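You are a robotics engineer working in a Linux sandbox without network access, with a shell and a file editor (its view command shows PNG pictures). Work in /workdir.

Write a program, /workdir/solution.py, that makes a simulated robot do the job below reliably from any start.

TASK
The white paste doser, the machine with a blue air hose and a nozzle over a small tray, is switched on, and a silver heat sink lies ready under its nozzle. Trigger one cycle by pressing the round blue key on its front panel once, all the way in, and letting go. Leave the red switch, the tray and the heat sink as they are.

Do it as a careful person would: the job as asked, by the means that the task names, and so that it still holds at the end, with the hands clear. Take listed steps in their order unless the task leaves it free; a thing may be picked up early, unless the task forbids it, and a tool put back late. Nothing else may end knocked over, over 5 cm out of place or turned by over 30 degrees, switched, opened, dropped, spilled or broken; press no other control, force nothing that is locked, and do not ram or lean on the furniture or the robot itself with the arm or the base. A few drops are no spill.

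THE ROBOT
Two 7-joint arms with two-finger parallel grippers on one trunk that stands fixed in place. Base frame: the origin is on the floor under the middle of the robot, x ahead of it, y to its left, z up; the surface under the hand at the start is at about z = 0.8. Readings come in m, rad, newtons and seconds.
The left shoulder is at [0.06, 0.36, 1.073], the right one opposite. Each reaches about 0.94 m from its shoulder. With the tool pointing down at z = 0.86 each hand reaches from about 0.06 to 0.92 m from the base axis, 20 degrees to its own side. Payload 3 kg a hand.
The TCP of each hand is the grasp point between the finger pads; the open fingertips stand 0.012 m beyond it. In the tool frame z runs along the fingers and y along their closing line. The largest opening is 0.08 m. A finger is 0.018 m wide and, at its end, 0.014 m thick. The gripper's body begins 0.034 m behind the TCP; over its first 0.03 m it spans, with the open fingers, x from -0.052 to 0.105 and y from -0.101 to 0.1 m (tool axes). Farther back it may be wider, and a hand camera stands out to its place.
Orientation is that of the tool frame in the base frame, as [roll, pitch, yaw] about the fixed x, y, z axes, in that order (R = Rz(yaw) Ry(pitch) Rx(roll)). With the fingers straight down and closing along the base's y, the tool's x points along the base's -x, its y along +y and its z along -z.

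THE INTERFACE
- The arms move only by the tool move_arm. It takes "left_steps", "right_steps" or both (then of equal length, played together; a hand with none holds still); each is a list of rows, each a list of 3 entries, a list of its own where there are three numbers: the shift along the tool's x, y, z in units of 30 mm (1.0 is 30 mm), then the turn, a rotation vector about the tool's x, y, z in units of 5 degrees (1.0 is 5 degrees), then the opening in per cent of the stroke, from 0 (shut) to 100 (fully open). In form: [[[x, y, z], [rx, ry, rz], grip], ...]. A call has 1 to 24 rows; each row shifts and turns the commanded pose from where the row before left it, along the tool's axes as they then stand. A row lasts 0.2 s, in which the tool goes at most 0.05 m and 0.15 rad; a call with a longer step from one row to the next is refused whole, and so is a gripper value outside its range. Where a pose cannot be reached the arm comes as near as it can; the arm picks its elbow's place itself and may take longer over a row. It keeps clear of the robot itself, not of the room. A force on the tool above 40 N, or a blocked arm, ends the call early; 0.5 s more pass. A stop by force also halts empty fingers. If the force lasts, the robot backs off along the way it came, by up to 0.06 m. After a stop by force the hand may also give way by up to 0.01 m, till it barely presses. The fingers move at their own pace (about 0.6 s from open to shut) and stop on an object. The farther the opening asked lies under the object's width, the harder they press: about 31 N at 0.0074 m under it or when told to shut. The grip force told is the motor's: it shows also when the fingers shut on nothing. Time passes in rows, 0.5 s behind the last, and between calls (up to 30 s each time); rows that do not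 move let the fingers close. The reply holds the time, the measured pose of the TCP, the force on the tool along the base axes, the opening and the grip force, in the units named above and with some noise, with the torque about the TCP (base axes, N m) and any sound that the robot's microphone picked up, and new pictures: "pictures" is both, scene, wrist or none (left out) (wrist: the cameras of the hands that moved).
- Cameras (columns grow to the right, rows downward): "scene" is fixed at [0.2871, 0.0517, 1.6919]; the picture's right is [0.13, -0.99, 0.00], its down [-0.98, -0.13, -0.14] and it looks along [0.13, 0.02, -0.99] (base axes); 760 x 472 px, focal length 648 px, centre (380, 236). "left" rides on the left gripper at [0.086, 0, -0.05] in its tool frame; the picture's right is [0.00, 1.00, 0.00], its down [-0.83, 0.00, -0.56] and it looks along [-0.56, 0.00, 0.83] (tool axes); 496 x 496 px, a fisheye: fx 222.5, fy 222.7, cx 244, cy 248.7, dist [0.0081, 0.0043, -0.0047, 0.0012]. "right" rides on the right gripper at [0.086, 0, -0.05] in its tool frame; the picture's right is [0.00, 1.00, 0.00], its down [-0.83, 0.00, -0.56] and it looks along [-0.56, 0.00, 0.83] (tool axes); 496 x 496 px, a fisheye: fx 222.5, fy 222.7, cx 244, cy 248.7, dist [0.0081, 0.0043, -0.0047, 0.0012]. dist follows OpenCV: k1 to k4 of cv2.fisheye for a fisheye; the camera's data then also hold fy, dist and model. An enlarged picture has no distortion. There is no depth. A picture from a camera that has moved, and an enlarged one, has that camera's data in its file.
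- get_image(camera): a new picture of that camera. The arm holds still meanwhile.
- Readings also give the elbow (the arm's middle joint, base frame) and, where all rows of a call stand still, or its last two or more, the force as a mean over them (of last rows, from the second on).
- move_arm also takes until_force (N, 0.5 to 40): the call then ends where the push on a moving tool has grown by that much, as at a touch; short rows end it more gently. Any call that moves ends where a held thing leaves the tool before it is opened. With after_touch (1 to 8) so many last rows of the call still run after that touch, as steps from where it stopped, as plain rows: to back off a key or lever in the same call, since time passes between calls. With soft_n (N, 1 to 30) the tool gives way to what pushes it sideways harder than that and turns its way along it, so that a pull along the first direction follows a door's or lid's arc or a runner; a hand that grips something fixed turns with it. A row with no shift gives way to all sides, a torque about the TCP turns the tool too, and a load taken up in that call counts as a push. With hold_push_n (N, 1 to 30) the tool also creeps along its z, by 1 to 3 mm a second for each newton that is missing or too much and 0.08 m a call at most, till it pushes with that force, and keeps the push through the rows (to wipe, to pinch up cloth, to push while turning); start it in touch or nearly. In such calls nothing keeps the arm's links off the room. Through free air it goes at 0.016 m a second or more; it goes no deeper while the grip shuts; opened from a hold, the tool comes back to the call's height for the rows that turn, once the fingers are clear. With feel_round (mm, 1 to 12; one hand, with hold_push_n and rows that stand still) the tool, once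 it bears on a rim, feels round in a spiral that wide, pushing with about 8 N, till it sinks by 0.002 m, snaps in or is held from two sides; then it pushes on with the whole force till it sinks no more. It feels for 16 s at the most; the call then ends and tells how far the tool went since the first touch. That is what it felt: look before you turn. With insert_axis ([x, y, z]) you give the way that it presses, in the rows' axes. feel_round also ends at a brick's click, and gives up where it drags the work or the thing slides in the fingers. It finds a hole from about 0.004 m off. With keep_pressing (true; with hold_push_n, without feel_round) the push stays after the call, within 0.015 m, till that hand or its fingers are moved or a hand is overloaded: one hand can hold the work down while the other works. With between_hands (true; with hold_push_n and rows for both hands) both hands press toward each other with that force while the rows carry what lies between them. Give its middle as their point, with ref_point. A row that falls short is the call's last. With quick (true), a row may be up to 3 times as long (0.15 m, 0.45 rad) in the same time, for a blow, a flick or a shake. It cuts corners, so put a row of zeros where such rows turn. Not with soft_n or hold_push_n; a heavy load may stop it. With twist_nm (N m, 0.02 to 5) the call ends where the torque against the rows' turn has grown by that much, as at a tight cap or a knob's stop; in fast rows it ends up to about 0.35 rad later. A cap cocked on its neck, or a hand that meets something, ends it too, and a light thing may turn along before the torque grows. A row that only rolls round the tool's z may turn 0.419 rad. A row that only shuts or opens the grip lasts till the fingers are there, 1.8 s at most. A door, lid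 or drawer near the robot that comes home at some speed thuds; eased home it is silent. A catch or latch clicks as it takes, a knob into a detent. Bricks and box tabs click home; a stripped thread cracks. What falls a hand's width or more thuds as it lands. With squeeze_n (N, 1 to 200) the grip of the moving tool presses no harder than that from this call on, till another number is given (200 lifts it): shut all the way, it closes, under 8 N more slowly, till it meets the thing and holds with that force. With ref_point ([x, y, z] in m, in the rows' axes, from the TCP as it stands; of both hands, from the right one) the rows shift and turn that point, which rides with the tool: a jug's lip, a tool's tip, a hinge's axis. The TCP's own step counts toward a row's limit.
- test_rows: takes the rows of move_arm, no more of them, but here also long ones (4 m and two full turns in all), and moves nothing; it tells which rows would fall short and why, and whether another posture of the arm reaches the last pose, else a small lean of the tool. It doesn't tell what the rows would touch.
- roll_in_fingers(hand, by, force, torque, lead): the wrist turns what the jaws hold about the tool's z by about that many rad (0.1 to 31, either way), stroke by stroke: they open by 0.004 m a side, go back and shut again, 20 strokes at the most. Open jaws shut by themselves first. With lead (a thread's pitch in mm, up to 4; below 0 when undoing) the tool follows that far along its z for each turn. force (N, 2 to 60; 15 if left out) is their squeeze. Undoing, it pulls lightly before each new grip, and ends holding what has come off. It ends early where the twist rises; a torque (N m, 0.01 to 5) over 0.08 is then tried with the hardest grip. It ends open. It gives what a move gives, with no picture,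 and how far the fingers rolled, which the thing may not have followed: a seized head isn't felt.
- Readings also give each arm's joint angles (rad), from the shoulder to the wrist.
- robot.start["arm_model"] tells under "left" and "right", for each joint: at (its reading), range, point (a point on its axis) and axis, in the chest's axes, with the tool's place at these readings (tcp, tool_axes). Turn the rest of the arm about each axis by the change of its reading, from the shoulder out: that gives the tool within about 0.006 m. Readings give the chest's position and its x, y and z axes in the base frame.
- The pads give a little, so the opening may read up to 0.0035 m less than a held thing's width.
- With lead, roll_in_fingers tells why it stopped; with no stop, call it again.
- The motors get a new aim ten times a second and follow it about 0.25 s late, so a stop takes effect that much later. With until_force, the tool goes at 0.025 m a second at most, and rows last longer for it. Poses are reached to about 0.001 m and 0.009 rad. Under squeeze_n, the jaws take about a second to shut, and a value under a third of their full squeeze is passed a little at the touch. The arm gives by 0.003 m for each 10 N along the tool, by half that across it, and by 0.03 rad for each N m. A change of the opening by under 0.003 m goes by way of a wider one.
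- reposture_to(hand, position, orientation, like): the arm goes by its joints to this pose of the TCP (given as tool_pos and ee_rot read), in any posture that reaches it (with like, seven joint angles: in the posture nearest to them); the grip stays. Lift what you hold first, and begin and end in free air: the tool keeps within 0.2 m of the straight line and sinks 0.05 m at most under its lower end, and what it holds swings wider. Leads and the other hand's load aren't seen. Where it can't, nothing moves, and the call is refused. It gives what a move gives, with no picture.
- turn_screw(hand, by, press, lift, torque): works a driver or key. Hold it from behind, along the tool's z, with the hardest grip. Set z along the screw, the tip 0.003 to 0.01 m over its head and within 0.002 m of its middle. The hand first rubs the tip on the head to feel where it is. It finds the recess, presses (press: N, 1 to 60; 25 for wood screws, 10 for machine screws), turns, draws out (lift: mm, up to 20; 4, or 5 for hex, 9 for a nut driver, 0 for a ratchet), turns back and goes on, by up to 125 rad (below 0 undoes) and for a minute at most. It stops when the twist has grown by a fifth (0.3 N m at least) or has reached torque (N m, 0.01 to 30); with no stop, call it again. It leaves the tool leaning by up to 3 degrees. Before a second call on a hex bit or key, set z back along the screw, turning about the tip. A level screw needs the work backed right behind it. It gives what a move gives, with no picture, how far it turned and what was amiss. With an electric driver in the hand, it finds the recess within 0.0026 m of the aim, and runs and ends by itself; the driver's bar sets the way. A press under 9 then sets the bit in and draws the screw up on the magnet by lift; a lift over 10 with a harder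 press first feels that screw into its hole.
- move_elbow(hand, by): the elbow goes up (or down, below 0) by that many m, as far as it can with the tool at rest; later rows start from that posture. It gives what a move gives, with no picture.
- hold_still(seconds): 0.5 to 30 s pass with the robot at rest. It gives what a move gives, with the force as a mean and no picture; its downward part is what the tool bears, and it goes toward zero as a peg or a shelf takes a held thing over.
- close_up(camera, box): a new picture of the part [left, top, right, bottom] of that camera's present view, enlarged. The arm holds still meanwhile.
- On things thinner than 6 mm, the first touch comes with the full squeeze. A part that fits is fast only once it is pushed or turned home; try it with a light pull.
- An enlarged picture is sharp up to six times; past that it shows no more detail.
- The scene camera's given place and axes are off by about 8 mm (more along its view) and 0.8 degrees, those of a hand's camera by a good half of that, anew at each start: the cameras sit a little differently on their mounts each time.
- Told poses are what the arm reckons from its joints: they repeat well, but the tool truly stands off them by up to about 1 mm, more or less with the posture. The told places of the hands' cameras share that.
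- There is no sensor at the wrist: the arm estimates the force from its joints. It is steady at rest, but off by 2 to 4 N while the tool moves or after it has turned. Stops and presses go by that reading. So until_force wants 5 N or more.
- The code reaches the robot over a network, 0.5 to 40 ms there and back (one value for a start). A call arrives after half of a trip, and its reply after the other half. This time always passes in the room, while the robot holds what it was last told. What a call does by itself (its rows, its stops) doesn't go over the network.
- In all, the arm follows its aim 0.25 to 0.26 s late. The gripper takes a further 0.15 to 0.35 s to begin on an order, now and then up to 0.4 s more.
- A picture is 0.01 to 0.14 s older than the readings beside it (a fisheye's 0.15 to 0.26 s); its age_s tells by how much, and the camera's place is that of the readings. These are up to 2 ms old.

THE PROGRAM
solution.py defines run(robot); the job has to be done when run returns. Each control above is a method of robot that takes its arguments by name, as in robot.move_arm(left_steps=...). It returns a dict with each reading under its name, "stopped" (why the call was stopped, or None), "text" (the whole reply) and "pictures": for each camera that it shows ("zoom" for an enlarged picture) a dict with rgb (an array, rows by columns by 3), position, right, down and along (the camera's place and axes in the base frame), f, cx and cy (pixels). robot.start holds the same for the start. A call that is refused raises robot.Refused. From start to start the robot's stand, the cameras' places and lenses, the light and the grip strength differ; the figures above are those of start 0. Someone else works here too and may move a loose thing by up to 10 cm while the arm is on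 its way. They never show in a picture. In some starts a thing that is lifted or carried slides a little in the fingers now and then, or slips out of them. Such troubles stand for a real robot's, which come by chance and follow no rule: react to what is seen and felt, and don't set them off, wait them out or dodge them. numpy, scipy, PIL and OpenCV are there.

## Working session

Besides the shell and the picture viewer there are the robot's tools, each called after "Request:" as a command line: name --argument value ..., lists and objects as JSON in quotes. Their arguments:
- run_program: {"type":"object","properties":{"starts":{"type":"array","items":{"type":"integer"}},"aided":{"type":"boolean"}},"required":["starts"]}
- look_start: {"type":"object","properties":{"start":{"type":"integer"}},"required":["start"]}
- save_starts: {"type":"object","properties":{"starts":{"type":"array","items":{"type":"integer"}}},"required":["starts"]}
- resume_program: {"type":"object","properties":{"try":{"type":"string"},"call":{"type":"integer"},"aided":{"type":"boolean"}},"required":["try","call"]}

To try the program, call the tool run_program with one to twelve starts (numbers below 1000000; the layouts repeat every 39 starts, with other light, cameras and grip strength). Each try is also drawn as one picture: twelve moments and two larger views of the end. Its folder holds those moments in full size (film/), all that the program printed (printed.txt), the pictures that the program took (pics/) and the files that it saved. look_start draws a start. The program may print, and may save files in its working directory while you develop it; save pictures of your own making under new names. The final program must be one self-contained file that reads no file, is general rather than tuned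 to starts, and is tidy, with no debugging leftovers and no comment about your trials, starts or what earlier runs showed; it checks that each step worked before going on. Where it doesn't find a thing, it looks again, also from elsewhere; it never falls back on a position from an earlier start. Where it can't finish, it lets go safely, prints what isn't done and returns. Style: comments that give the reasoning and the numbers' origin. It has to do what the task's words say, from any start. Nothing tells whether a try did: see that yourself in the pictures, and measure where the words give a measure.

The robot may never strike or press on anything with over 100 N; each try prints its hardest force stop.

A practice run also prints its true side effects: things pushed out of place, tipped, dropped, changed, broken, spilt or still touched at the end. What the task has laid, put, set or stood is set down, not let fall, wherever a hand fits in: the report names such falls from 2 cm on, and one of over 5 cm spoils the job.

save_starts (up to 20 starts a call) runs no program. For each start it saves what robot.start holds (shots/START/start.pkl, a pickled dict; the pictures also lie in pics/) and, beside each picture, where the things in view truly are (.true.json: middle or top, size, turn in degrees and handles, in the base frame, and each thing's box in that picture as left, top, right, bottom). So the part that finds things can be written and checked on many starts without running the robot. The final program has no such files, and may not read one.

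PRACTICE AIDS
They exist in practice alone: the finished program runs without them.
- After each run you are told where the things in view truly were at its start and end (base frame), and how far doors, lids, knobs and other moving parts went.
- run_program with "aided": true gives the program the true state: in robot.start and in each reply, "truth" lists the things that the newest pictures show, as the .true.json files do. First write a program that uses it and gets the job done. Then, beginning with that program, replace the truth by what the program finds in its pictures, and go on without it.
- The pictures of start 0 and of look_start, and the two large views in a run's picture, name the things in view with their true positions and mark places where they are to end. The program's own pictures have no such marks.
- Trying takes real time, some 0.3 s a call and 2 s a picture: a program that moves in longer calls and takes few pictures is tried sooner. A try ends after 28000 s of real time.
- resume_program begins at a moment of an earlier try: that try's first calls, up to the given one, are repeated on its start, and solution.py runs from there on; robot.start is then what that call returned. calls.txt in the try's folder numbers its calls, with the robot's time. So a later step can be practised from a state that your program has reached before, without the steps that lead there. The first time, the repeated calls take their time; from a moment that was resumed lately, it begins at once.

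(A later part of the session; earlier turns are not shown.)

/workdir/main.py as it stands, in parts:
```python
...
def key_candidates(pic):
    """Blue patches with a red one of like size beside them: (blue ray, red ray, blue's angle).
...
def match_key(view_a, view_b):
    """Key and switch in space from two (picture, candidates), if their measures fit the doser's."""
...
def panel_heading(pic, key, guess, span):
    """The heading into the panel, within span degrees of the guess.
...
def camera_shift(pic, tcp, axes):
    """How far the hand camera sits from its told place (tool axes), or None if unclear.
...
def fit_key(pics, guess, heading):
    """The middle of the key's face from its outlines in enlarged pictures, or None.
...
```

Request:
run_program --starts '[28,18,38]' --aided true

```text
start 28: the program ran to its end; ended at 84 s after 94 calls; force stops 0; side effects: none; picture: runs/012_start28/film.png
truly, at the start (base frame, m): paste doser dose key middle [0.534, -0.015, 0.848], slid to -0.0 (shut 0.0, open 0.005); paste doser power switch middle [0.533, -0.063, 0.85], turned to 7.0 degrees (shut -7.0, open 7.0); copper wire spool middle [0.718, -0.394, 0.957], turned -90.0 degrees; coil winder spool turntable middle [0.718, -0.394, 0.936], turned to 0.0 degrees (shut 0.0, open 360.0); heat sink middle [0.66, 0.04, 0.915], turned 90.0 degrees; paste doser slide tray middle [0.626, 0.04, 0.897], slid to 0.0 (shut 0.0, open 0.16); coil winder spindle middle [0.62, -0.46, 0.939], turned to -0.0 degrees (shut 0.0, open 360.0); transistor module middle [0.36, -0.26, 0.813], turned -87.0 degrees; arbor press lever middle [0.627, 0.501, 1.178], turned to -0.0 degrees (shut 0.0, open 75.0); bobbin middle [0.37, -0.38, 0.817], turned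 -84.0 degrees; coil winder zero key middle [0.534, -0.52, 0.86], slid to -0.0 (shut 0.0, open 0.005); press-fit header middle [0.378, 0.319, 0.825], slid to 0.0 (shut 0.0, open 0.005); header card middle [0.36, 0.36, 0.814], turned -93.0 degrees; arbor press ram middle [0.63, 0.62, 1.007], slid to -0.0 (shut 0.0, open 0.055); arbor press slide tray middle [0.602, 0.62, 0.877], slid to 0.0 (shut 0.0, open 0.17)
truly, at the end (base frame, m): paste doser dose key middle [0.534, -0.015, 0.848], slid to -0.0 (shut 0.0, open 0.005); paste doser power switch middle [0.533, -0.063, 0.85], turned to 7.0 degrees (shut -7.0, open 7.0); paste doser slide tray middle [0.626, 0.04, 0.897], slid to 0.0 (shut 0.0, open 0.16); transistor module middle [0.36, -0.26, 0.813], turned -87.0 degrees; heat sink middle [0.66, 0.04, 0.915], turned 90.0 degrees; coil winder spindle middle [0.62, -0.46, 0.939], turned to -0.0 degrees (shut 0.0, open 360.0); bobbin middle [0.37, -0.38, 0.817], turned -84.0 degrees; coil winder zero key middle [0.534, -0.52, 0.86], slid to -0.0 (shut 0.0, open 0.005); copper wire spool middle [0.718, -0.394, 0.957], turned -90.0 degrees; coil winder crank middle [0.64, -0.608, 0.949], turned to -0.0 degrees (shut 0.0, open 360.0); coil winder spool turntable middle [0.718, -0.394, 0.936], turned to 0.0 degrees (shut 0.0, open 360.0); wiping cloth middle [0.373, -0.602, 0.801], its own corners [[0.277, -0.517, 0.803], [0.287, -0.694, 0.801], [0.464, -0.685, 0.801], [0.454, -0.508, 0.801]], 100% lying open; press-fit header middle [0.378, 0.319, 0.825], slid to 0.0 (shut 0.0, open 0.005); header card middle [0.36, 0.36, 0.814], turned -93.0 degrees
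truly, parts that move: paste doser dose key slides from 0 (shut) to 5 (open) mm: -0 at the start, -0 to 5 on the way, -0 at the end; paste doser power switch turns from -7 (shut) to 7 (open) degrees: 7 at the start, 7 to 7 on the way, 7 at the end; coil winder spool turntable turns from 0 (shut) to 360 (open) degrees: 0 at the start, 0 to 0 on the way, 0 at the end; paste doser slide tray slides from 0 (shut) to 160 (open) mm: 0 at the start, 0 to 0 on the way, 0 at the end; coil winder spindle turns from 0 (shut) to 360 (open) degrees: -0 at the start, -0 to -0 on the way, -0 at the end; arbor press lever turns from 0 (shut) to 75 (open) degrees: -0 at the start, -0 to -0 on the way, -0 at the end; coil winder zero key slides from 0 (shut) to 5 (open) mm: -0 at the start, -0 to -0 on the way, -0 at the end; press-fit header slides from 0 (shut) to 5 (open) mm: 0 at the start, 0 to 0 on the way, 0 at the end
+++++++-++-----------[527.7 -14.7 852.3][527.7 -14.5 852.4][527.3 -14.8 853. ][527.  -14.9 853. ][527.8 -14.6 852.4]Done: the blue key was pressed once, to its stop, and let go.
key_can 1; key_can 1; key_can 1; key_can 1; key_can 1; key_can 0; key_can 1; find_ke ([526.1, -14.0, 854.3], -0.2); camera_ [-2.5, -0.1, 2.2]; camera_ [-2.4, -0.1, 2.4]; camera_ [-2.5, -0.2, 2.5]; camera_ [-2.5, -0.1, 2.2]; camera_ [-2.3, -0.2, 2.3]; camera_ [-2.4, -0.1, 2.5]; measure ([508.0, -14.7, 849.8], -0.7); [t 55.8 [0.5039, -0.0147, 0.85] F [-0.5, -1.2, 0.5] None None]; [t 56.8 [0.5067, -0.0153, 0.8505] F [0.7, 1.1, -1.0] None None]; [t 57.7 [0.5097, -0.0155, 0.8503] F [-0.2, -0.1, 0.2] None None]; [t 58.6 [0.5127, -0.0146, 0.8503] F [-1.0, 1.0, -0.2] None None]; dose_la False; press_k [False, False]; dose_la False; camera_ [-2.5, -0.4, 2.3]; camera_ [-2.8, 0.0, 2.4]; camera_ [-2.8,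 -0.3, 2.6]; measure ([528.6, -14.4, 848.8], -2.2); [t 78.6 [0.5185, -0.0139, 0.849] F [-13.1, 4.5, 2.5] click None]; press_k [True, True]; dose_la False

start 18: the program ran to its end; ended at 82 s after 94 calls; force stops 0; side effects: none; picture: runs/012_start18/film.png
truly, at the start (base frame, m): paste doser dose key middle [0.584, 0.085, 0.848], slid to -0.0 (shut 0.0, open 0.005); press-fit header middle [0.428, 0.419, 0.825], slid to 0.0 (shut 0.0, open 0.005); header card middle [0.41, 0.46, 0.814], turned -93.0 degrees; copper wire spool middle [0.768, -0.294, 0.957], turned -90.0 degrees; coil winder spool turntable middle [0.768, -0.294, 0.936], turned to 0.0 degrees (shut 0.0, open 360.0); paste doser power switch middle [0.583, 0.037, 0.85], turned to 7.0 degrees (shut -7.0, open 7.0); coil winder spindle middle [0.67, -0.36, 0.939], turned to -0.0 degrees (shut 0.0, open 360.0); heat sink middle [0.71, 0.14, 0.915], turned 90.0 degrees; paste doser slide tray middle [0.676, 0.14, 0.897], slid to 0.0 (shut 0.0, open 0.16); transistor module middle [0.41, -0.16, 0.813], turned -87.0 degrees; bobbin middle [0.42, -0.28, 0.817], turned -84.0 degrees; coil winder zero key middle [0.584, -0.42, 0.86], slid to -0.0 (shut 0.0, open 0.005); coil winder crank middle [0.69, -0.508, 0.949], turned to -0.0 degrees (shut 0.0, open 360.0)
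truly, at the end (base frame, m): paste doser dose key middle [0.584, 0.085, 0.848], slid to -0.0 (shut 0.0, open 0.005); paste doser power switch middle [0.583, 0.037, 0.85], turned to 7.0 degrees (shut -7.0, open 7.0); paste doser slide tray middle [0.676, 0.14, 0.897], slid to 0.0 (shut 0.0, open 0.16); transistor module middle [0.41, -0.16, 0.813], turned -87.0 degrees; heat sink middle [0.71, 0.14, 0.915], turned 90.0 degrees; coil winder zero key middle [0.584, -0.42, 0.86], slid to -0.0 (shut 0.0, open 0.005); bobbin middle [0.42, -0.28, 0.817], turned -84.0 degrees; coil winder spindle middle [0.67, -0.36, 0.939], turned to -0.0 degrees (shut 0.0, open 360.0); wiping cloth middle [0.423, -0.502, 0.801], its own corners [[0.327, -0.417, 0.803], [0.337, -0.594, 0.801], [0.514, -0.585, 0.801], [0.504, -0.408, 0.801]], 100% lying open; coil winder crank middle [0.69, -0.508, 0.949], turned to -0.0 degrees (shut 0.0, open 360.0); press-fit header middle [0.428, 0.419, 0.825], slid to 0.0 (shut 0.0, open 0.005); copper wire spool middle [0.768, -0.294, 0.957], turned -90.0 degrees; coil winder spool turntable middle [0.768, -0.294, 0.936], turned to 0.0 degrees (shut 0.0, open 360.0); header card middle [0.41, 0.46, 0.814], turned -93.0 degrees
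truly, parts that move: paste doser dose key slides from 0 (shut) to 5 (open) mm: -0 at the start, -0 to 5 on the way, -0 at the end; press-fit header slides from 0 (shut) to 5 (open) mm: 0 at the start, 0 to 0 on the way, 0 at the end; coil winder spool turntable turns from 0 (shut) to 360 (open) degrees: 0 at the start, 0 to 0 on the way, 0 at the end; paste doser power switch turns from -7 (shut) to 7 (open) degrees: 7 at the start, 7 to 7 on the way, 7 at the end; coil winder spindle turns from 0 (shut) to 360 (open) degrees: -0 at the start, -0 to -0 on the way, -0 at the end; paste doser slide tray slides from 0 (shut) to 160 (open) mm: 0 at the start, 0 to 0 on the way, 0 at the end; coil winder zero key slides from 0 (shut) to 5 (open) mm: -0 at the start, -0 to -0 on the way, -0 at the end; coil winder crank turns from 0 (shut) to 360 (open) degrees: -0 at the start, -0 to -0 on the way, -0 at the end
+++++++-+++++++-+++++[578.4  78.3 845.3][578.4  78.5 845.5][578.7  78.6 845. ][578.6  78.5 845.1][578.4  78.5 845.3]Done: the blue key was pressed once, to its stop, and let go.
key_can 1; key_can 1; key_can 1; key_can 1; key_can 1; key_can 1; key_can 1; find_ke ([576.7, 79.5, 848.9], -0.1); camera_ [3.5, -6.3, -2.2]; camera_ [3.1, -6.3, -2.0]; camera_ [3.5, -6.3, -2.0]; camera_ [3.2, -6.3, -2.4]; camera_ [3.6, -6.1, -2.3]; camera_ [3.1, -6.3, -2.0]; measure ([558.3, 84.8, 849.0], -0.1); [t 54.6 [0.5537, 0.0845, 0.8489] F [0.1, 0.6, 0.4] None None]; [t 55.6 [0.5566, 0.0843, 0.849] F [-0.4, -0.1, -0.5] None None]; [t 56.5 [0.5599, 0.0843, 0.849] F [0.8, -0.1, 0.5] None None]; [t 57.5 [0.5628, 0.0845, 0.8492] F [-1.3, -1.9, -0.2] None None]; dose_la False; press_k [False, False]; dose_la False; camera_ [3.5, -6.4, -2.0]; camera_ [3.2, -6.5, -2.2]; camera_ [3.5, -6.2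, -2.4]; measure ([578.1, 84.8, 849.4], -0.1); [t 77.1 [0.5688, 0.0848, 0.8496] F [-10.7, 3.5, 2.6] click None]; press_k [True, True]; dose_la False

start 38: the program ran to its end; ended at 79 s after 94 calls; force stops 0; side effects: none; picture: runs/012_start38/film.png
truly, at the start (base frame, m): paste doser dose key middle [0.834, -0.015, 0.848], slid to -0.0 (shut 0.0, open 0.005); press-fit header middle [0.678, 0.319, 0.825], slid to 0.0 (shut 0.0, open 0.005); header card middle [0.66, 0.36, 0.814], turned -93.0 degrees; transistor module middle [0.66, -0.26, 0.813], turned -87.0 degrees; bobbin middle [0.67, -0.38, 0.817], turned -84.0 degrees; paste doser power switch middle [0.833, -0.063, 0.85], turned to 7.0 degrees (shut -7.0, open 7.0); paste doser slide tray middle [0.926, 0.04, 0.897], slid to 0.0 (shut 0.0, open 0.16); arbor press ram middle [0.93, 0.62, 1.007], slid to -0.0 (shut 0.0, open 0.055)
truly, at the end (base frame, m): paste doser dose key middle [0.834, -0.015, 0.848], slid to -0.0 (shut 0.0, open 0.005); paste doser power switch middle [0.833, -0.063, 0.85], turned to 7.0 degrees (shut -7.0, open 7.0); paste doser slide tray middle [0.926, 0.04, 0.897], slid to 0.0 (shut 0.0, open 0.16); transistor module middle [0.66, -0.26, 0.813], turned -87.0 degrees; heat sink middle [0.96, 0.04, 0.915], turned 90.0 degrees; press-fit header middle [0.678, 0.319, 0.825], slid to 0.0 (shut 0.0, open 0.005); bobbin middle [0.67, -0.38, 0.817], turned -84.0 degrees; header card middle [0.66, 0.36, 0.814], turned -93.0 degrees
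truly, parts that move: paste doser dose key slides from 0 (shut) to 5 (open) mm: -0 at the start, -0 to 5 on the way, -0 at the end; press-fit header slides from 0 (shut) to 5 (open) mm: 0 at the start, 0 to 0 on the way, 0 at the end; paste doser power switch turns from -7 (shut) to 7 (open) degrees: 7 at the start, 7 to 7 on the way, 7 at the end; paste doser slide tray slides from 0 (shut) to 160 (open) mm: 0 at the start, 0 to 0 on the way, 0 at the end; arbor press ram slides from 0 (shut) to 55 (open) mm: -0 at the start, -0 to -0 on the way, -0 at the end; coil winder spindle turns from 0 (shut) to 360 (open) degrees: -0 at the start, -0 to -0 on the way, -0 at the end; coil winder spool turntable turns from 0 (shut) to 360 (open) degrees: 0 at the start, 0 to 0 on the way, 0 at the end
++++-++-+++++++-++-++[828.4 -18.1 849.1][828.7 -18.3 848.8][828.3 -18.1 849.2][828.4 -18.2 849.2][828.5 -17.9 848.9]Done: the blue key was pressed once, to its stop, and let go.
key_can 1; key_can 1; key_can 1; key_can 1; key_can 1; key_can 1; key_can 1; find_ke ([828.8, -17.1, 847.7], -1.0); camera_ [-1.2, -3.4, 0.1]; camera_ [-1.2, -3.5, 0.4]; camera_ [-1.2, -3.1, 0.4]; camera_ [-1.2, -3.2, 0.3]; camera_ [-0.8, -3.4, 0.2]; camera_ [-1.2, -3.2, 0.2]; measure ([808.2, -14.9, 848.0], -1.0); [t 51.7 [0.8035, -0.0147, 0.8482] F [1.3, 0.4, 0.1] None None]; [t 52.6 [0.8071, -0.0148, 0.8482] F [0.6, -0.3, 0.3] None None]; [t 53.5 [0.8096, -0.0145, 0.8484] F [-0.4, 0.3, -0.1] None None]; [t 54.5 [0.8127, -0.0141, 0.8484] F [-0.3, 0.5, 0.3] None None]; dose_la False; press_k [False, False]; dose_la False; camera_ [-1.3, -3.4, 0.4]; camera_ [-1.2, -3.0, 0.0]; camera_ [-1.2, -3.3, 0.5]; measure ([828.4, -14.6, 847.7], -3.0); [t 74.2 [0.8186, -0.0143, 0.8488] F [-19.9, 7.9, 2.3] click None];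 press_k [True, True]; dose_la False
```

```bash
cd /workdir; cat > stress.py <<'E'
import pickle,glob,numpy as np,cv2,main,time,collections
rng=np.random.default_rng(0);C=collections.Counter();E=collections.defaultdict(list)
for f in sorted(glob.glob('runs/009*/log.pkl')+glob.glob('runs/012*/log.pkl')):
    L=pickle.load(open(f,'rb'))
    for k in range(14):
        gain=np.exp(rng.uniform(np.log(0.5),np.log(1.5)))*rng.uniform(0.9,1.1,3);gam=rng.uniform(0.8,1.2);bl=rng.uniform(0.1,1.2);ns=rng.uniform(0,7)
        def bad(p):
            a=255*(p['rgb']/255.)**gam*gain;a=cv2.GaussianBlur(a,(0,0),bl)+rng.normal(0,ns,a.shape)
            return dict(p,rgb=np.clip(a,0,255).astype('u1'))
        V=[bad(a[0]) for n,a,r in L if n=='key_candidates'];V=[(p,main.key_candidates(p)) for p in V]
        M=[(main.match_key(V[i],V[j]),j) for j in range(len(V)) for i in range(j)];M=[m for m in M if m[0]]
        K=[r for n,a,r in L if n=='find_key'][0][0]
        C['find',bool(M)]+=1
        if M:
            (key,sw),j=M[0];l=key-sw
            E['find'].append(max(np.linalg.norm(m[0][0]-K) for m in M));E['head'].append(abs(main.panel_heading(V[j][0],key,np.arctan2(-l[0],l[1]),35)))
        else: print('nofind',f,len(V),gain.round(2),round(gam,2),round(bl,2),[len(v[1]) for v in V])
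        for n,a,r in [x for x in L if x[0]=='camera_shift'][:2]:
            s=main.camera_shift(bad(a[0]),*a[1:]);C['shift',s is not None]+=1
            if s is not None:E['shift'].append(np.linalg.norm(s-r))
            else: print('noshift',f,gain.round(2),round(gam,2),round(bl,2))
        n,a,r=[x for x in L if x[0]=='fit_key'][-1]
        s=main.fit_key([bad(p) for p in a[0]],*a[1:]);C['fit',s is not None]+=1
        if s is not None:E['fit'].append(np.linalg.norm(s-r))
        else: print('nofit',f,gain.round(2),round(gam,2),round(bl,2))
print(C);print({k:np.round(np.percentile(v,[50,95,100])*1000,1) for k,v in E.items()})
E
time python3 stress.py
```

```text
nofind runs/009_start17/log.pkl 2 [0.53 0.57 0.52] 0.8 1.0 [0, 1]
nofind runs/009_start17/log.pkl 2 [0.55 0.54 0.46] 1.07 0.45 [1, 1]
nofind runs/012_start38/log.pkl 7 [0.66 0.65 0.73] 0.98 1.15 [1, 1, 1, 1, 1, 1, 1]
Counter({('shift', True): 224, ('fit', True): 112, ('find', True): 109, ('find', False): 3})
{'find': array([ 5.8, 19.3, 22.1]), 'head': array([ 14.3, 155.2, 548.8]), 'shift': array([0.1, 0.3, 0.5]), 'fit': array([0.1, 0.3, 0.5])}
real	0m45.980s
user	0m43.551s
sys	0m3.141s
```

```bash
cd /workdir && cat main.py
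```

```text
"""Press the paste doser's round blue key once, all the way in, and let go.

The key sits on an upright black panel 5 cm over the bench, with the red switch to its right
and the tray's handle jutting out above it. The left hand comes at it from the front, with
shut fingers and its camera on top. That camera finds the key, and the fingertips in its view
tell how the camera really sits on its mount.

Lengths are in m. "Panel axes" are: into the panel, to the left, up.
"""
from itertools import product

import cv2
import numpy as np
from scipy.optimize import least_squares
from scipy.spatial.transform import Rotation

# The doser's make, as measured in pictures; places are in panel axes from the key's face.
KEY_RADIUS = 0.011
KEY_LENGTH = 0.0105             # how far the key stands out of its collar
KEY_TRAVEL = 0.005
SWITCH_GAP = 0.048              # to the middle of the red switch
DOSE_LAMP = [0.009, -0.032, 0.029]      # glows amber while paste flows

# The shut fingertips, in tool axes, as the hand camera sees them and as they touch.
FINGER_TOP = 0.009              # half of a finger's 0.018 width
TIPS_WIDTH = 0.0263             # across both tips
PADS_WIDTH = 0.0165             # across the two black pads between them
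TIPS_SEEN_END = 0.009           # where their top face curves out of sight
LEADING_EDGE = [0.008, 0.0, 0.012]      # the upper front edge, which meets the key

# Dipped by 28 degrees, the gripper's underside (0.052 under the fingers) passes 0.018 over
# the bench, and the tray's handle lies in the gap between palm and camera, 0.015 from the palm.
PRESS_DIP = np.radians(28)
AIM_HIGH = 0.002                # the tips' face lies under their edge, so high misses cost less
STAND_OFF = 0.02
# The key's spring takes 3 N, which holds the arm back by 0.0015, and the force reading is some
# 4 N off. So only the key's stop gives both this push and this lag behind the aim.
STOP_FORCE = 9.0
STOP_LAG = 0.003
GUARD_FORCE = 25.0              # well over a good press, well under anything harmful

# Places near the chest, which the bench's machines don't reach to. 1.10 is over their decks.
TRAVEL_HEIGHT = 1.10
RIGHT_PARK = [0.40, -0.40, 1.12]
LEFT_TURN = [0.38, 0.15, 1.12]
# From the arm model: pointing ahead with the wrist joint above the tool, off the bench.
WRIST_UP = [1.3, -0.3, -0.35, 2.75, -1.85, 1.0, -0.7]
# Where to look from: TCP and heading in degrees. The first three see all that is ahead and
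# lie 0.07 or more apart, for depth; the others look to the sides and round the tray's handle.
LOOKOUTS = [([0.38, 0.06, 1.00], 0), ([0.38, -0.06, 0.98], 0), ([0.38, -0.14, 0.98], 10),
            ([0.34, 0.00, 0.96], 0), ([0.40, -0.08, 1.02], -25), ([0.42, 0.16, 1.00], 25),
            ([0.42, 0.04, 0.98], 25)]
LOOK_DIP = np.radians(20)


class CannotFinish(Exception):
    """A step failed its check; the text says which."""


# ---------------------------------------------------------------- geometry

def panel_axes(heading):
    return Rotation.from_euler("z", heading).as_matrix()


def pointing(heading, dip):
    """Tool axes with the fingers along the heading, dipped, and the camera (tool x) on top."""
    level = np.array([[0.0, 0.0, 1.0], [0.0, -1.0, 0.0], [1.0, 0.0, 0.0]])
    return Rotation.from_euler("ZY", [heading, dip]).as_matrix() @ level


def project(pic, points):
    """Pixels of base-frame points, in a fisheye picture or an enlarged (pinhole) one."""
    offset = np.asarray(points) - pic["position"]
    x, y, z = (offset @ pic[axis] for axis in ("right", "down", "along"))
    if pic.get("model") == "fisheye":
        radius = np.maximum(np.hypot(x, y), 1e-9)
        angle = np.arctan2(radius, z)
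        scale = angle * np.polyval([*pic["dist"][::-1], 1.0], angle ** 2) / radius
    else:
        scale = 1.0 / z
    return np.stack([pic["cx"] + pic["f"] * scale * x,
                     pic["cy"] + pic.get("fy", pic["f"]) * scale * y], axis=-1)


def ray(pic, pixel):
    """Unit direction, in the base frame, of a pixel of a fisheye picture."""
    matrix = np.array([[pic["f"], 0, pic["cx"]], [0, pic["fy"], pic["cy"]], [0, 0, 1.0]])
    x, y = cv2.fisheye.undistortPoints(np.array([[pixel]], float), matrix,
                                       np.array(pic["dist"], float))[0, 0]
    direction = x * pic["right"] + y * pic["down"] + pic["along"]
    return direction / np.linalg.norm(direction)


def sample(pic, grid):
    """The picture's colours at a grid of base-frame points."""
    pixels = project(pic, grid).astype(np.float32)
    return cv2.remap(pic["rgb"], pixels, None, cv2.INTER_LINEAR,
                     borderMode=cv2.BORDER_REPLICATE).astype(np.float32)


def meet(origins, directions):
    """The point nearest to all rays, and by how much the worst of them misses it."""
    across = [np.eye(3) - np.outer(d, d) for d in directions]
    point = np.linalg.lstsq(sum(across), sum(a @ o for a, o in zip(across, origins)),
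                            rcond=None)[0]
    return point, max(np.linalg.norm(a @ (point - o)) for a, o in zip(across, origins))


# ---------------------------------------------------------------- seeing

def blue_mask(rgb):
    """Ratios of channels outlast dim light and colour casts; the teal mat has green over blue."""
    red, green, blue = cv2.split(cv2.GaussianBlur(rgb.astype(np.float32), (0, 0), 0.8))
    return (blue > 1.2 * green + 6) & (blue > 1.5 * red + 6)


def red_mask(rgb):
    red, green, blue = cv2.split(cv2.GaussianBlur(rgb.astype(np.float32), (0, 0), 0.8))
    return (red > 1.5 * green + 10) & (red > 1.5 * blue + 10)


def blobs(mask, min_area):
    """The mask's connected patches, each as an array of (column, row)."""
    count, labels, stats, _ = cv2.connectedComponentsWithStats(mask.astype(np.uint8))
    return [np.argwhere(labels == i)[:, ::-1] for i in range(1, count)
            if stats[i, cv2.CC_STAT_AREA] >= min_area]


def key_candidates(pic):
    """Blue patches with a red one of like size beside them: (blue ray, red ray, blue's angle).

    The red neighbour tells the key from the air hose, the cloth and the circuit board.
    """
    found = []
    for blue, red in product(blobs(blue_mask(pic["rgb"]), 12), blobs(red_mask(pic["rgb"]), 12)):
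        width = 2 * np.sqrt(len(blue) / np.pi)
        gap = np.linalg.norm(blue.mean(0) - red.mean(0))
        # Seen squarely, the gap is 2.2 key widths and the switch has twice the key's area.
        if width < gap < 4.5 * width and 0.5 < len(red) / len(blue) < 6:
            found.append((ray(pic, blue.mean(0)), ray(pic, red.mean(0)), width / pic["f"]))
    return found


def match_key(view_a, view_b):
    """Key and switch in space from two (picture, candidates), if their measures fit the doser's."""
    origins = [view_a[0]["position"], view_b[0]["position"]]
    for a, b in product(view_a[1], view_b[1]):
        key, key_miss = meet(origins, [a[0], b[0]])
        switch, switch_miss = meet(origins, [a[1], b[1]])
        widths = [seen[2] * (key - origin) @ seen[0] for seen, origin in zip((a, b), origins)]
        if (a[0] @ b[0] < np.cos(np.radians(8))         # enough parallax for depth
                and max(key_miss, switch_miss) < 0.004
                and all(abs(width - 2 * KEY_RADIUS) < 0.007 for width in widths)
                and abs(np.linalg.norm(key - switch) - SWITCH_GAP) < 0.012
                and abs(key[2] - switch[2]) < 0.012):
            return key, switch
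    return None


def panel_heading(pic, key, guess, span):
    """The heading into the panel, within span degrees of the guess.

    Level edges (the panel's rims, the handle, the tray) keep their direction when the picture
    is laid on a level plane, so averaging along the true direction leaves them sharpest.
    """
    into, left = np.mgrid[-0.03:0.09:0.001, -0.06:0.16:0.002]
    grid = np.stack([into, left, np.zeros_like(into)], axis=-1)

    def sharpness(heading):
        profile = sample(pic, key + grid @ panel_axes(heading).T).mean(axis=(1, 2))
        return np.sum(np.diff(profile) ** 2)

    return max(guess + np.radians(np.arange(-span, span, 0.5)), key=sharpness)


def camera_shift(pic, tcp, axes):
    """How far the hand camera sits from its told place (tool axes), or None if unclear.

    Laid on the plane of the fingers' top faces, the picture shows light tip, black pads,
    light tip. A shifted camera only scales and slides that pattern, which gives the shift.
    """
    step = 0.0001
    z, y = np.mgrid[0.04:-0.025:-step, -0.035:0.035:step]
    plane = tcp + np.stack([np.full_like(y, FINGER_TOP), y, z], axis=-1) @ axes.T
    # The weakest channel is high only on the grey fingers, not on the coloured mat.
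    slope = np.gradient(cv2.GaussianBlur(sample(pic, plane).min(axis=2), (0, 0), 2), axis=1)

    # The pads' two long edges, within a quarter of their true distance from each other.
    columns = slope.mean(axis=0)
    apart = y[0][None, :] - y[0][:, None]
    score = np.where(abs(apart / PADS_WIDTH - 1) < 0.25, columns[None, :] - columns[:, None], 0)
    first, second = np.unravel_index(score.argmax(), score.shape)
    reach = round((TIPS_WIDTH - PADS_WIDTH) / step)
    if first < reach // 2 or second > len(columns) - reach // 2:
        return None

    # Those edges begin at the tips' end; 3 to 12 mm behind it the outer edges run straight.
    strength = (slope[:, second - 3:second + 4] - slope[:, first - 3:first + 4]).mean(axis=1)
    end = np.argmax(strength > 0.5 * np.percentile(strength, 90))
    columns = slope[end + 30:end + 120].mean(axis=0)
    begin = max(first - reach, 0)
    low = y[0, begin + columns[begin:first].argmax()]
    high = y[0, second + columns[second:second + reach].argmin()]
    scale, pad_scale = (high - low) / TIPS_WIDTH, apart[first, second] / PADS_WIDTH
    if abs(scale - pad_scale) > 0.04:
        return None

    told = (pic["position"] - tcp) @ axes
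    seen = np.array([FINGER_TOP, (low + high) / 2, z[end, 0]])
    shift = [FINGER_TOP, 0.0, TIPS_SEEN_END] - (seen - told) / ((scale + pad_scale) / 2) - told
    return shift if np.linalg.norm(shift) < 0.025 else None     # five times the usual error


def fit_key(pics, guess, heading):
    """The middle of the key's face from its outlines in enlarged pictures, or None.

    A cylinder along the heading is fitted so that it reaches as far as the blue patch does in
    every direction of every picture. A robust loss shrugs off a corner hidden by the handle.
    """
    angles = np.linspace(0, 2 * np.pi, 48, endpoint=False)
    circle = np.column_stack([np.cos(angles), np.sin(angles)])
    outlines = []
    for pic in pics:
        patches = blobs(blue_mask(pic["rgb"]), 500)
        if patches:
            outlines.append((pic, (max(patches, key=len) @ circle.T).max(axis=0)))
    if len(outlines) < 2:
        return None
    axes = panel_axes(heading)

    def misfit_mm(unknowns):
        face, radius, length = unknowns[:3], unknowns[3], unknowns[4]
        rim = face + radius * circle @ axes[:, 1:].T
        rims = np.vstack([rim, rim + length * axes[:, 0]])
        return np.concatenate([((project(pic, rims) @ circle.T).max(axis=0) - outline)
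                               * 1000 * np.linalg.norm(guess - pic["position"]) / pic["f"]
                               for pic, outline in outlines])

    fit = least_squares(misfit_mm, [*guess, KEY_RADIUS, KEY_LENGTH], x_scale=0.001,
                        loss="soft_l1", f_scale=0.3)
    is_key = abs(fit.x[3] - KEY_RADIUS) < 0.002 and abs(fit.x[4] - KEY_LENGTH) < 0.003
    return fit.x[:3] if is_key and np.median(abs(fit.fun)) < 0.8 else None


def dose_lamp_lit(pic, key, heading):
    """Whether the dose lamp glows: a small white-hot patch at its place, in an amber halo."""
    lamp = key + panel_axes(heading) @ DOSE_LAMP
    pixels_per_m = pic["f"] / np.linalg.norm(lamp - pic["position"])
    rgb = pic["rgb"]
    for patch in blobs(rgb[..., :2].min(axis=2) > 200, 10):
        # The green power lamp is 0.016 away, and either is about 0.007 wide.
        if (np.linalg.norm(patch.mean(0) - project(pic, lamp)) < 0.007 * pixels_per_m
                and 0.003 < np.sqrt(len(patch)) / pixels_per_m < 0.012):
            core = np.zeros(rgb.shape[:2], np.uint8)
            core[patch[:, 1], patch[:, 0]] = 1
            red, green, blue = rgb[cv2.dilate(core, np.ones((9, 9), np.uint8)) > core].mean(axis=0)
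            if red > green and red > 1.25 * blue:
                return True
    return False


# ---------------------------------------------------------------- moving

class Arms:
    """Straight moves in base-frame terms; keeps the newest readings."""

    GRIP = {"left": 0, "right": 100}    # the left fingers shut to one firm tip

    def __init__(self, robot):
        self.robot = robot
        self.now = robot.start

    def pose(self, hand="left"):
        return (np.array(self.now[hand + "_tool_pos"]),
                Rotation.from_euler("xyz", self.now[hand + "_ee_rot"]).as_matrix())

    def rows(self, shift, axes=None, hand="left", stride=0.04):
        """Rows for a base-frame shift and a turn to axes, under 0.05 m and 0.15 rad each."""
        begin = self.pose(hand)[1]
        turn = np.zeros(3) if axes is None else Rotation.from_matrix(begin.T @ axes).as_rotvec()
        count = int(max(np.linalg.norm(shift) / stride, np.linalg.norm(turn) / 0.12)) + 1
        rows = []
        for i in range(count):
            then = begin @ Rotation.from_rotvec(turn * i / count).as_matrix()
            rows.append([(shift @ then / count / 0.03).tolist(),
                         (np.degrees(turn) / count / 5).tolist(), self.GRIP[hand]])
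        return rows

    def play(self, rows, hand="left", **options):
        for first in range(0, len(rows), 24):
            self.now = self.robot.move_arm(**{hand + "_steps": rows[first:first + 24]}, **options)
            if self.now["stopped"]:
                break
        return self.now

    def go(self, place, axes=None, hand="left", **options):
        """Move through free air, and check that the hand got there; at a touch, back off."""
        shift = place - self.pose(hand)[0]
        stopped = self.play(self.rows(shift, axes, hand), hand, **options)["stopped"]
        if stopped:
            self.play(self.rows(-0.03 * shift / max(np.linalg.norm(shift), 0.03), hand=hand), hand)
            raise CannotFinish(f"the {hand} hand met something: {stopped}")
        reached, reached_axes = self.pose(hand)
        askew = 0.0 if axes is None else Rotation.from_matrix(reached_axes.T @ axes).magnitude()
        if np.linalg.norm(reached - place) > 0.015 or askew > 0.06:
            raise CannotFinish(f"the {hand} hand does not reach {np.round(place, 3)}")

    def look(self):
        """A picture from the left hand at rest: it is up to 0.26 s older than its pose."""
        self.now = self.robot.hold_still(seconds=0.5)
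        return self.robot.get_image(camera="left")["pictures"]["left"]

    def enlarge(self, pic, point, half):
        """An enlarged picture of the present view, half pixels to each side of a point."""
        size = np.array(pic["rgb"].shape[1::-1])
        column, row = np.clip(project(pic, point), half, size - half).astype(int).tolist()
        box = [column - half, row - half, column + half, row + half]
        return self.robot.close_up(camera="left", box=box)["pictures"]["zoom"]


# ---------------------------------------------------------------- the job

def get_ready(arms):
    """Park the right hand, and turn the left one to point ahead, both well short of the bench."""
    for hand, place in (("right", RIGHT_PARK), ("left", LEFT_TURN)):
        x, y, z = arms.pose(hand)[0]
        # Up, then straight back: a hand may start beside the doser's tall column.
        arms.go([x, y, max(z, TRAVEL_HEIGHT)], hand=hand)
        arms.go([min(x, place[0] + 0.04), y, place[2]], hand=hand)
        arms.go(place, hand=hand)
    place, heading = LOOKOUTS[0]
    angles = Rotation.from_matrix(pointing(np.radians(heading), LOOK_DIP)).as_euler("xyz")
    arms.now = arms.robot.reposture_to(hand="left", position=place,
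                                       orientation=angles.tolist(), like=WRIST_UP)
    # The other postures for this pose differ by half a turn of a joint.
    if arms.now["stopped"] or max(abs(np.subtract(arms.now["left_joint angles"], WRIST_UP))) > 1.2:
        raise CannotFinish("the left arm did not come to its pressing posture")
    if arms.now["left_grip_width"] > 0.003:
        raise CannotFinish("the left fingers did not shut")


def find_key(arms):
    """The key's rough place and the panel's heading, from as many lookouts as it takes."""
    views = []
    for place, heading in LOOKOUTS:
        arms.go(place, pointing(np.radians(heading), LOOK_DIP))
        pic = arms.look()
        view = (pic, key_candidates(pic))
        for earlier in views:
            match = match_key(earlier, view)
            if match:
                key, switch = match
                left = key - switch
                heading = panel_heading(pic, key, np.arctan2(-left[0], left[1]), 35)
                return key - panel_axes(heading)[:, 0] * KEY_LENGTH / 2, heading
        views.append(view)
    raise CannotFinish("no blue key beside a red switch is in view")


def measure_key(arms, key, heading):
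    """The key's face to about a millimetre, and the heading, from close by."""
    # TCP places in panel axes. From the key's right and from low down the handle hides nothing,
    # and 0.09 back the hand stays clear of it even if the rough place is 0.03 off.
    views = [[-0.10, -0.08, 0.045], [-0.13, 0.03, 0.035], [-0.09, -0.02, 0.025],
             [-0.13, -0.05, 0.035], [-0.11, 0.0, 0.025], [-0.09, -0.06, 0.035]]
    axes, tool = panel_axes(heading), pointing(heading, PRESS_DIP)
    close_ups, shifts = [], []
    for view in views:
        arms.go(key + axes @ view, tool)
        pic = arms.look()
        tcp, tool_now = arms.pose()
        close_ups.append(arms.enlarge(pic, key, 70))
        shift = camera_shift(arms.enlarge(pic, tcp + FINGER_TOP * tool_now[:, 0], 80),
                             tcp, tool_now)
        if shift is not None:
            shifts.append(shift)
        if len(close_ups) < 3 or len(shifts) < 2:
            continue
        heading = panel_heading(pic, key, heading, 10)
        face = fit_key(close_ups[-3:], key, heading)
        shift = np.median(shifts, axis=0)
        if face is not None and np.sum(np.linalg.norm(shifts - shift, axis=1) < 0.002) >= 2:
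            # All views share one tool direction, so the key is off just as the camera is.
            return face + tool @ shift, heading
    raise CannotFinish("the key's place could not be measured well enough to press it")


def press_key(arms, key, heading):
    """One stroke in to the stop and out again. Returns (dosed, met the key's own stop)."""
    into = panel_axes(heading)[:, 0]
    tool = pointing(heading, PRESS_DIP)
    touch = key + [0.0, 0.0, AIM_HIGH] - tool @ LEADING_EDGE
    # Down to the key's height while still short of the handle, then level in under it.
    arms.go(touch - 3 * STAND_OFF * into, tool, until_force=15)
    arms.go(touch - STAND_OFF * into, tool, until_force=15)
    arms.now = arms.robot.hold_still(seconds=0.5)
    free_force = np.array(arms.now["left_force"])

    # Paste flows as long as the key is held, so the stroke is short. It only ever goes on:
    # after a stop by force the hand gives way, and pushing again could be a second press.
    # Arm and stop yield 0.5 mm for each newton, so 0.005 past the stop makes about 13 N.
    rest = [[0.0] * 3, [0.0] * 3, Arms.GRIP["left"]]
    aimed = (arms.pose()[0] - touch) @ into
    clicked = False
    try:
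        for aim in KEY_TRAVEL + np.array([0.005, 0.008, 0.011, 0.014]):
            reply = arms.play(arms.rows((aim - aimed) * into, stride=0.004) + [rest],
                              until_force=GUARD_FORCE, pictures="wrist")
            aimed, depth = aim, (arms.pose()[0] - touch) @ into
            push = (free_force - reply["left_force"]) @ into
            clicked = clicked or "click" in str(reply.get("heard"))
            firm = bool(reply["stopped"]) or (push > STOP_FORCE and aimed - depth > STOP_LAG)
            if firm:
                break
    finally:
        arms.play(arms.rows(-4 * STAND_OFF * into, stride=0.02))
    dosed = clicked or dose_lamp_lit(reply["pictures"]["left"], key, heading)
    # The depth is good to 0.003; a stop at the key's face or on the panel would be 0.005 off.
    return dosed, firm and abs(depth - KEY_TRAVEL) < 0.0035


def withdraw(arms, key, heading):
    """Take the hand well away from the doser, and see that the key came out again."""
    axes = panel_axes(heading)
    arms.go(key + axes @ [-0.11, -0.02, 0.03])
    still_dosing = dose_lamp_lit(arms.look(), key, heading)
    arms.go(key + axes @ [-0.14, -0.02, 0.13])
    if still_dosing:
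        raise CannotFinish("the key was let go, but the dose lamp is still lit")


def run(robot):
    arms = Arms(robot)
    dosed = False
    try:
        get_ready(arms)
        key, heading = find_key(arms)
        # A second stroke is allowed only if the first brought neither click nor lamp.
        for _ in range(2):
            key, heading = measure_key(arms, key, heading)
            dosed, bottomed = press_key(arms, key, heading)
            withdraw(arms, key, heading)
            if dosed:
                break
        else:
            raise CannotFinish("pushing brought neither a click nor the dose lamp")
        if not bottomed:
            raise CannotFinish("the key's stop was not felt where it should be")
        print("Done: the blue key was pressed once, to its stop, and let go.")
    except (CannotFinish, robot.Refused) as trouble:
        print("A cycle was triggered, but" if dosed else "Not done, no cycle triggered:", trouble)
```

```bash
cd /workdir && cat stress.py; cat wrap.py; ls; ls runs
```

```text
import pickle,glob,numpy as np,cv2,main,time,collections
rng=np.random.default_rng(0);C=collections.Counter();E=collections.defaultdict(list)
for f in sorted(glob.glob('runs/009*/log.pkl')+glob.glob('runs/012*/log.pkl')):
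    L=pickle.load(open(f,'rb'))
    for k in range(14):
        gain=np.exp(rng.uniform(np.log(0.5),np.log(1.5)))*rng.uniform(0.9,1.1,3);gam=rng.uniform(0.8,1.2);bl=rng.uniform(0.1,1.2);ns=rng.uniform(0,7)
        def bad(p):
            a=255*(p['rgb']/255.)**gam*gain;a=cv2.GaussianBlur(a,(0,0),bl)+rng.normal(0,ns,a.shape)
            return dict(p,rgb=np.clip(a,0,255).astype('u1'))
        V=[bad(a[0]) for n,a,r in L if n=='key_candidates'];V=[(p,main.key_candidates(p)) for p in V]
        M=[(main.match_key(V[i],V[j]),j) for j in range(len(V)) for i in range(j)];M=[m for m in M if m[0]]
        K=[r for n,a,r in L if n=='find_key'][0][0]
        C['find',bool(M)]+=1
        if M:
            (key,sw),j=M[0];l=key-sw
            E['find'].append(max(np.linalg.norm(m[0][0]-K) for m in M));E['head'].append(abs(main.panel_heading(V[j][0],key,np.arctan2(-l[0],l[1]),35)))
        else: print('nofind',f,len(V),gain.round(2),round(gam,2),round(bl,2),[len(v[1]) for v in V])
        for n,a,r in [x for x in L if x[0]=='camera_shift'][:2]:
            s=main.camera_shift(bad(a[0]),*a[1:]);C['shift',s is not None]+=1
            if s is not None:E['shift'].append(np.linalg.norm(s-r))
            else: print('noshift',f,gain.round(2),round(gam,2),round(bl,2))
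        n,a,r=[x for x in L if x[0]=='fit_key'][-1]
        s=main.fit_key([bad(p) for p in a[0]],*a[1:]);C['fit',s is not None]+=1
        if s is not None:E['fit'].append(np.linalg.norm(s-r))
        else: print('nofit',f,gain.round(2),round(gam,2),round(bl,2))
print(C);print({k:np.round(np.percentile(v,[50,95,100])*1000,1) for k,v in E.items()})

# ---- development wrapper
import pickle as _pk
_run=run
def run(robot):
    g=globals();log=[]
    np.set_printoptions(precision=4,suppress=True,linewidth=200)
    out=[]
    def wrap(n,show):
        f=g[n]
        def w(*a):
            r=f(*a);log.append((n,[x for x in a if not isinstance(x,Arms)],r))
            if show: out.append(f"{n[:7]} {show(r)}")
            return r
        g[n]=w
    mm=lambda v:None if v is None else np.round(np.array(v)*1000,1).tolist()
    kh=lambda r:(mm(r[0]),round(float(np.degrees(r[1])),1))
    wrap('key_candidates',len);wrap('camera_shift',mm);wrap('fit_key',None);wrap('dose_lamp_lit',str);wrap('find_key',kh);wrap('measure_key',kh);wrap('press_key',lambda r:[bool(x) for x in r])
    pl=Arms.play
    def play(s,rows,hand='left',**o):
        r=pl(s,rows,hand,**o)
        if r.get('heard') or o.get('pictures') or r['stopped']: out.append(f"[t {r['t']} {r['left_tool_pos']} F {r['left_force']} {r.get('heard')} {r['stopped']}]")
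        log.append(('play',None,{k:v for k,v in r.items() if k not in('pictures','truth')}))
        return r
    Arms.play=play
    try:_run(robot)
    finally:
        print('; '.join(out));_pk.dump(log,open('log.pkl','wb'))
chk.py
common.py
dev.py
kin.py
light.py
main.py
mont.py
pics
runs
shots
solution.py
start0
stress.py
tab.py
v.py
wrap.py
002_start1
004_start0
006_start0
007_start14
007_start22
008_start11
008_start12
008_start14
008_start17
008_start3
008_start4
009_start11
009_start14
009_start17
009_start3
009_start30
011_start2
012_start18
012_start28
012_start38
```

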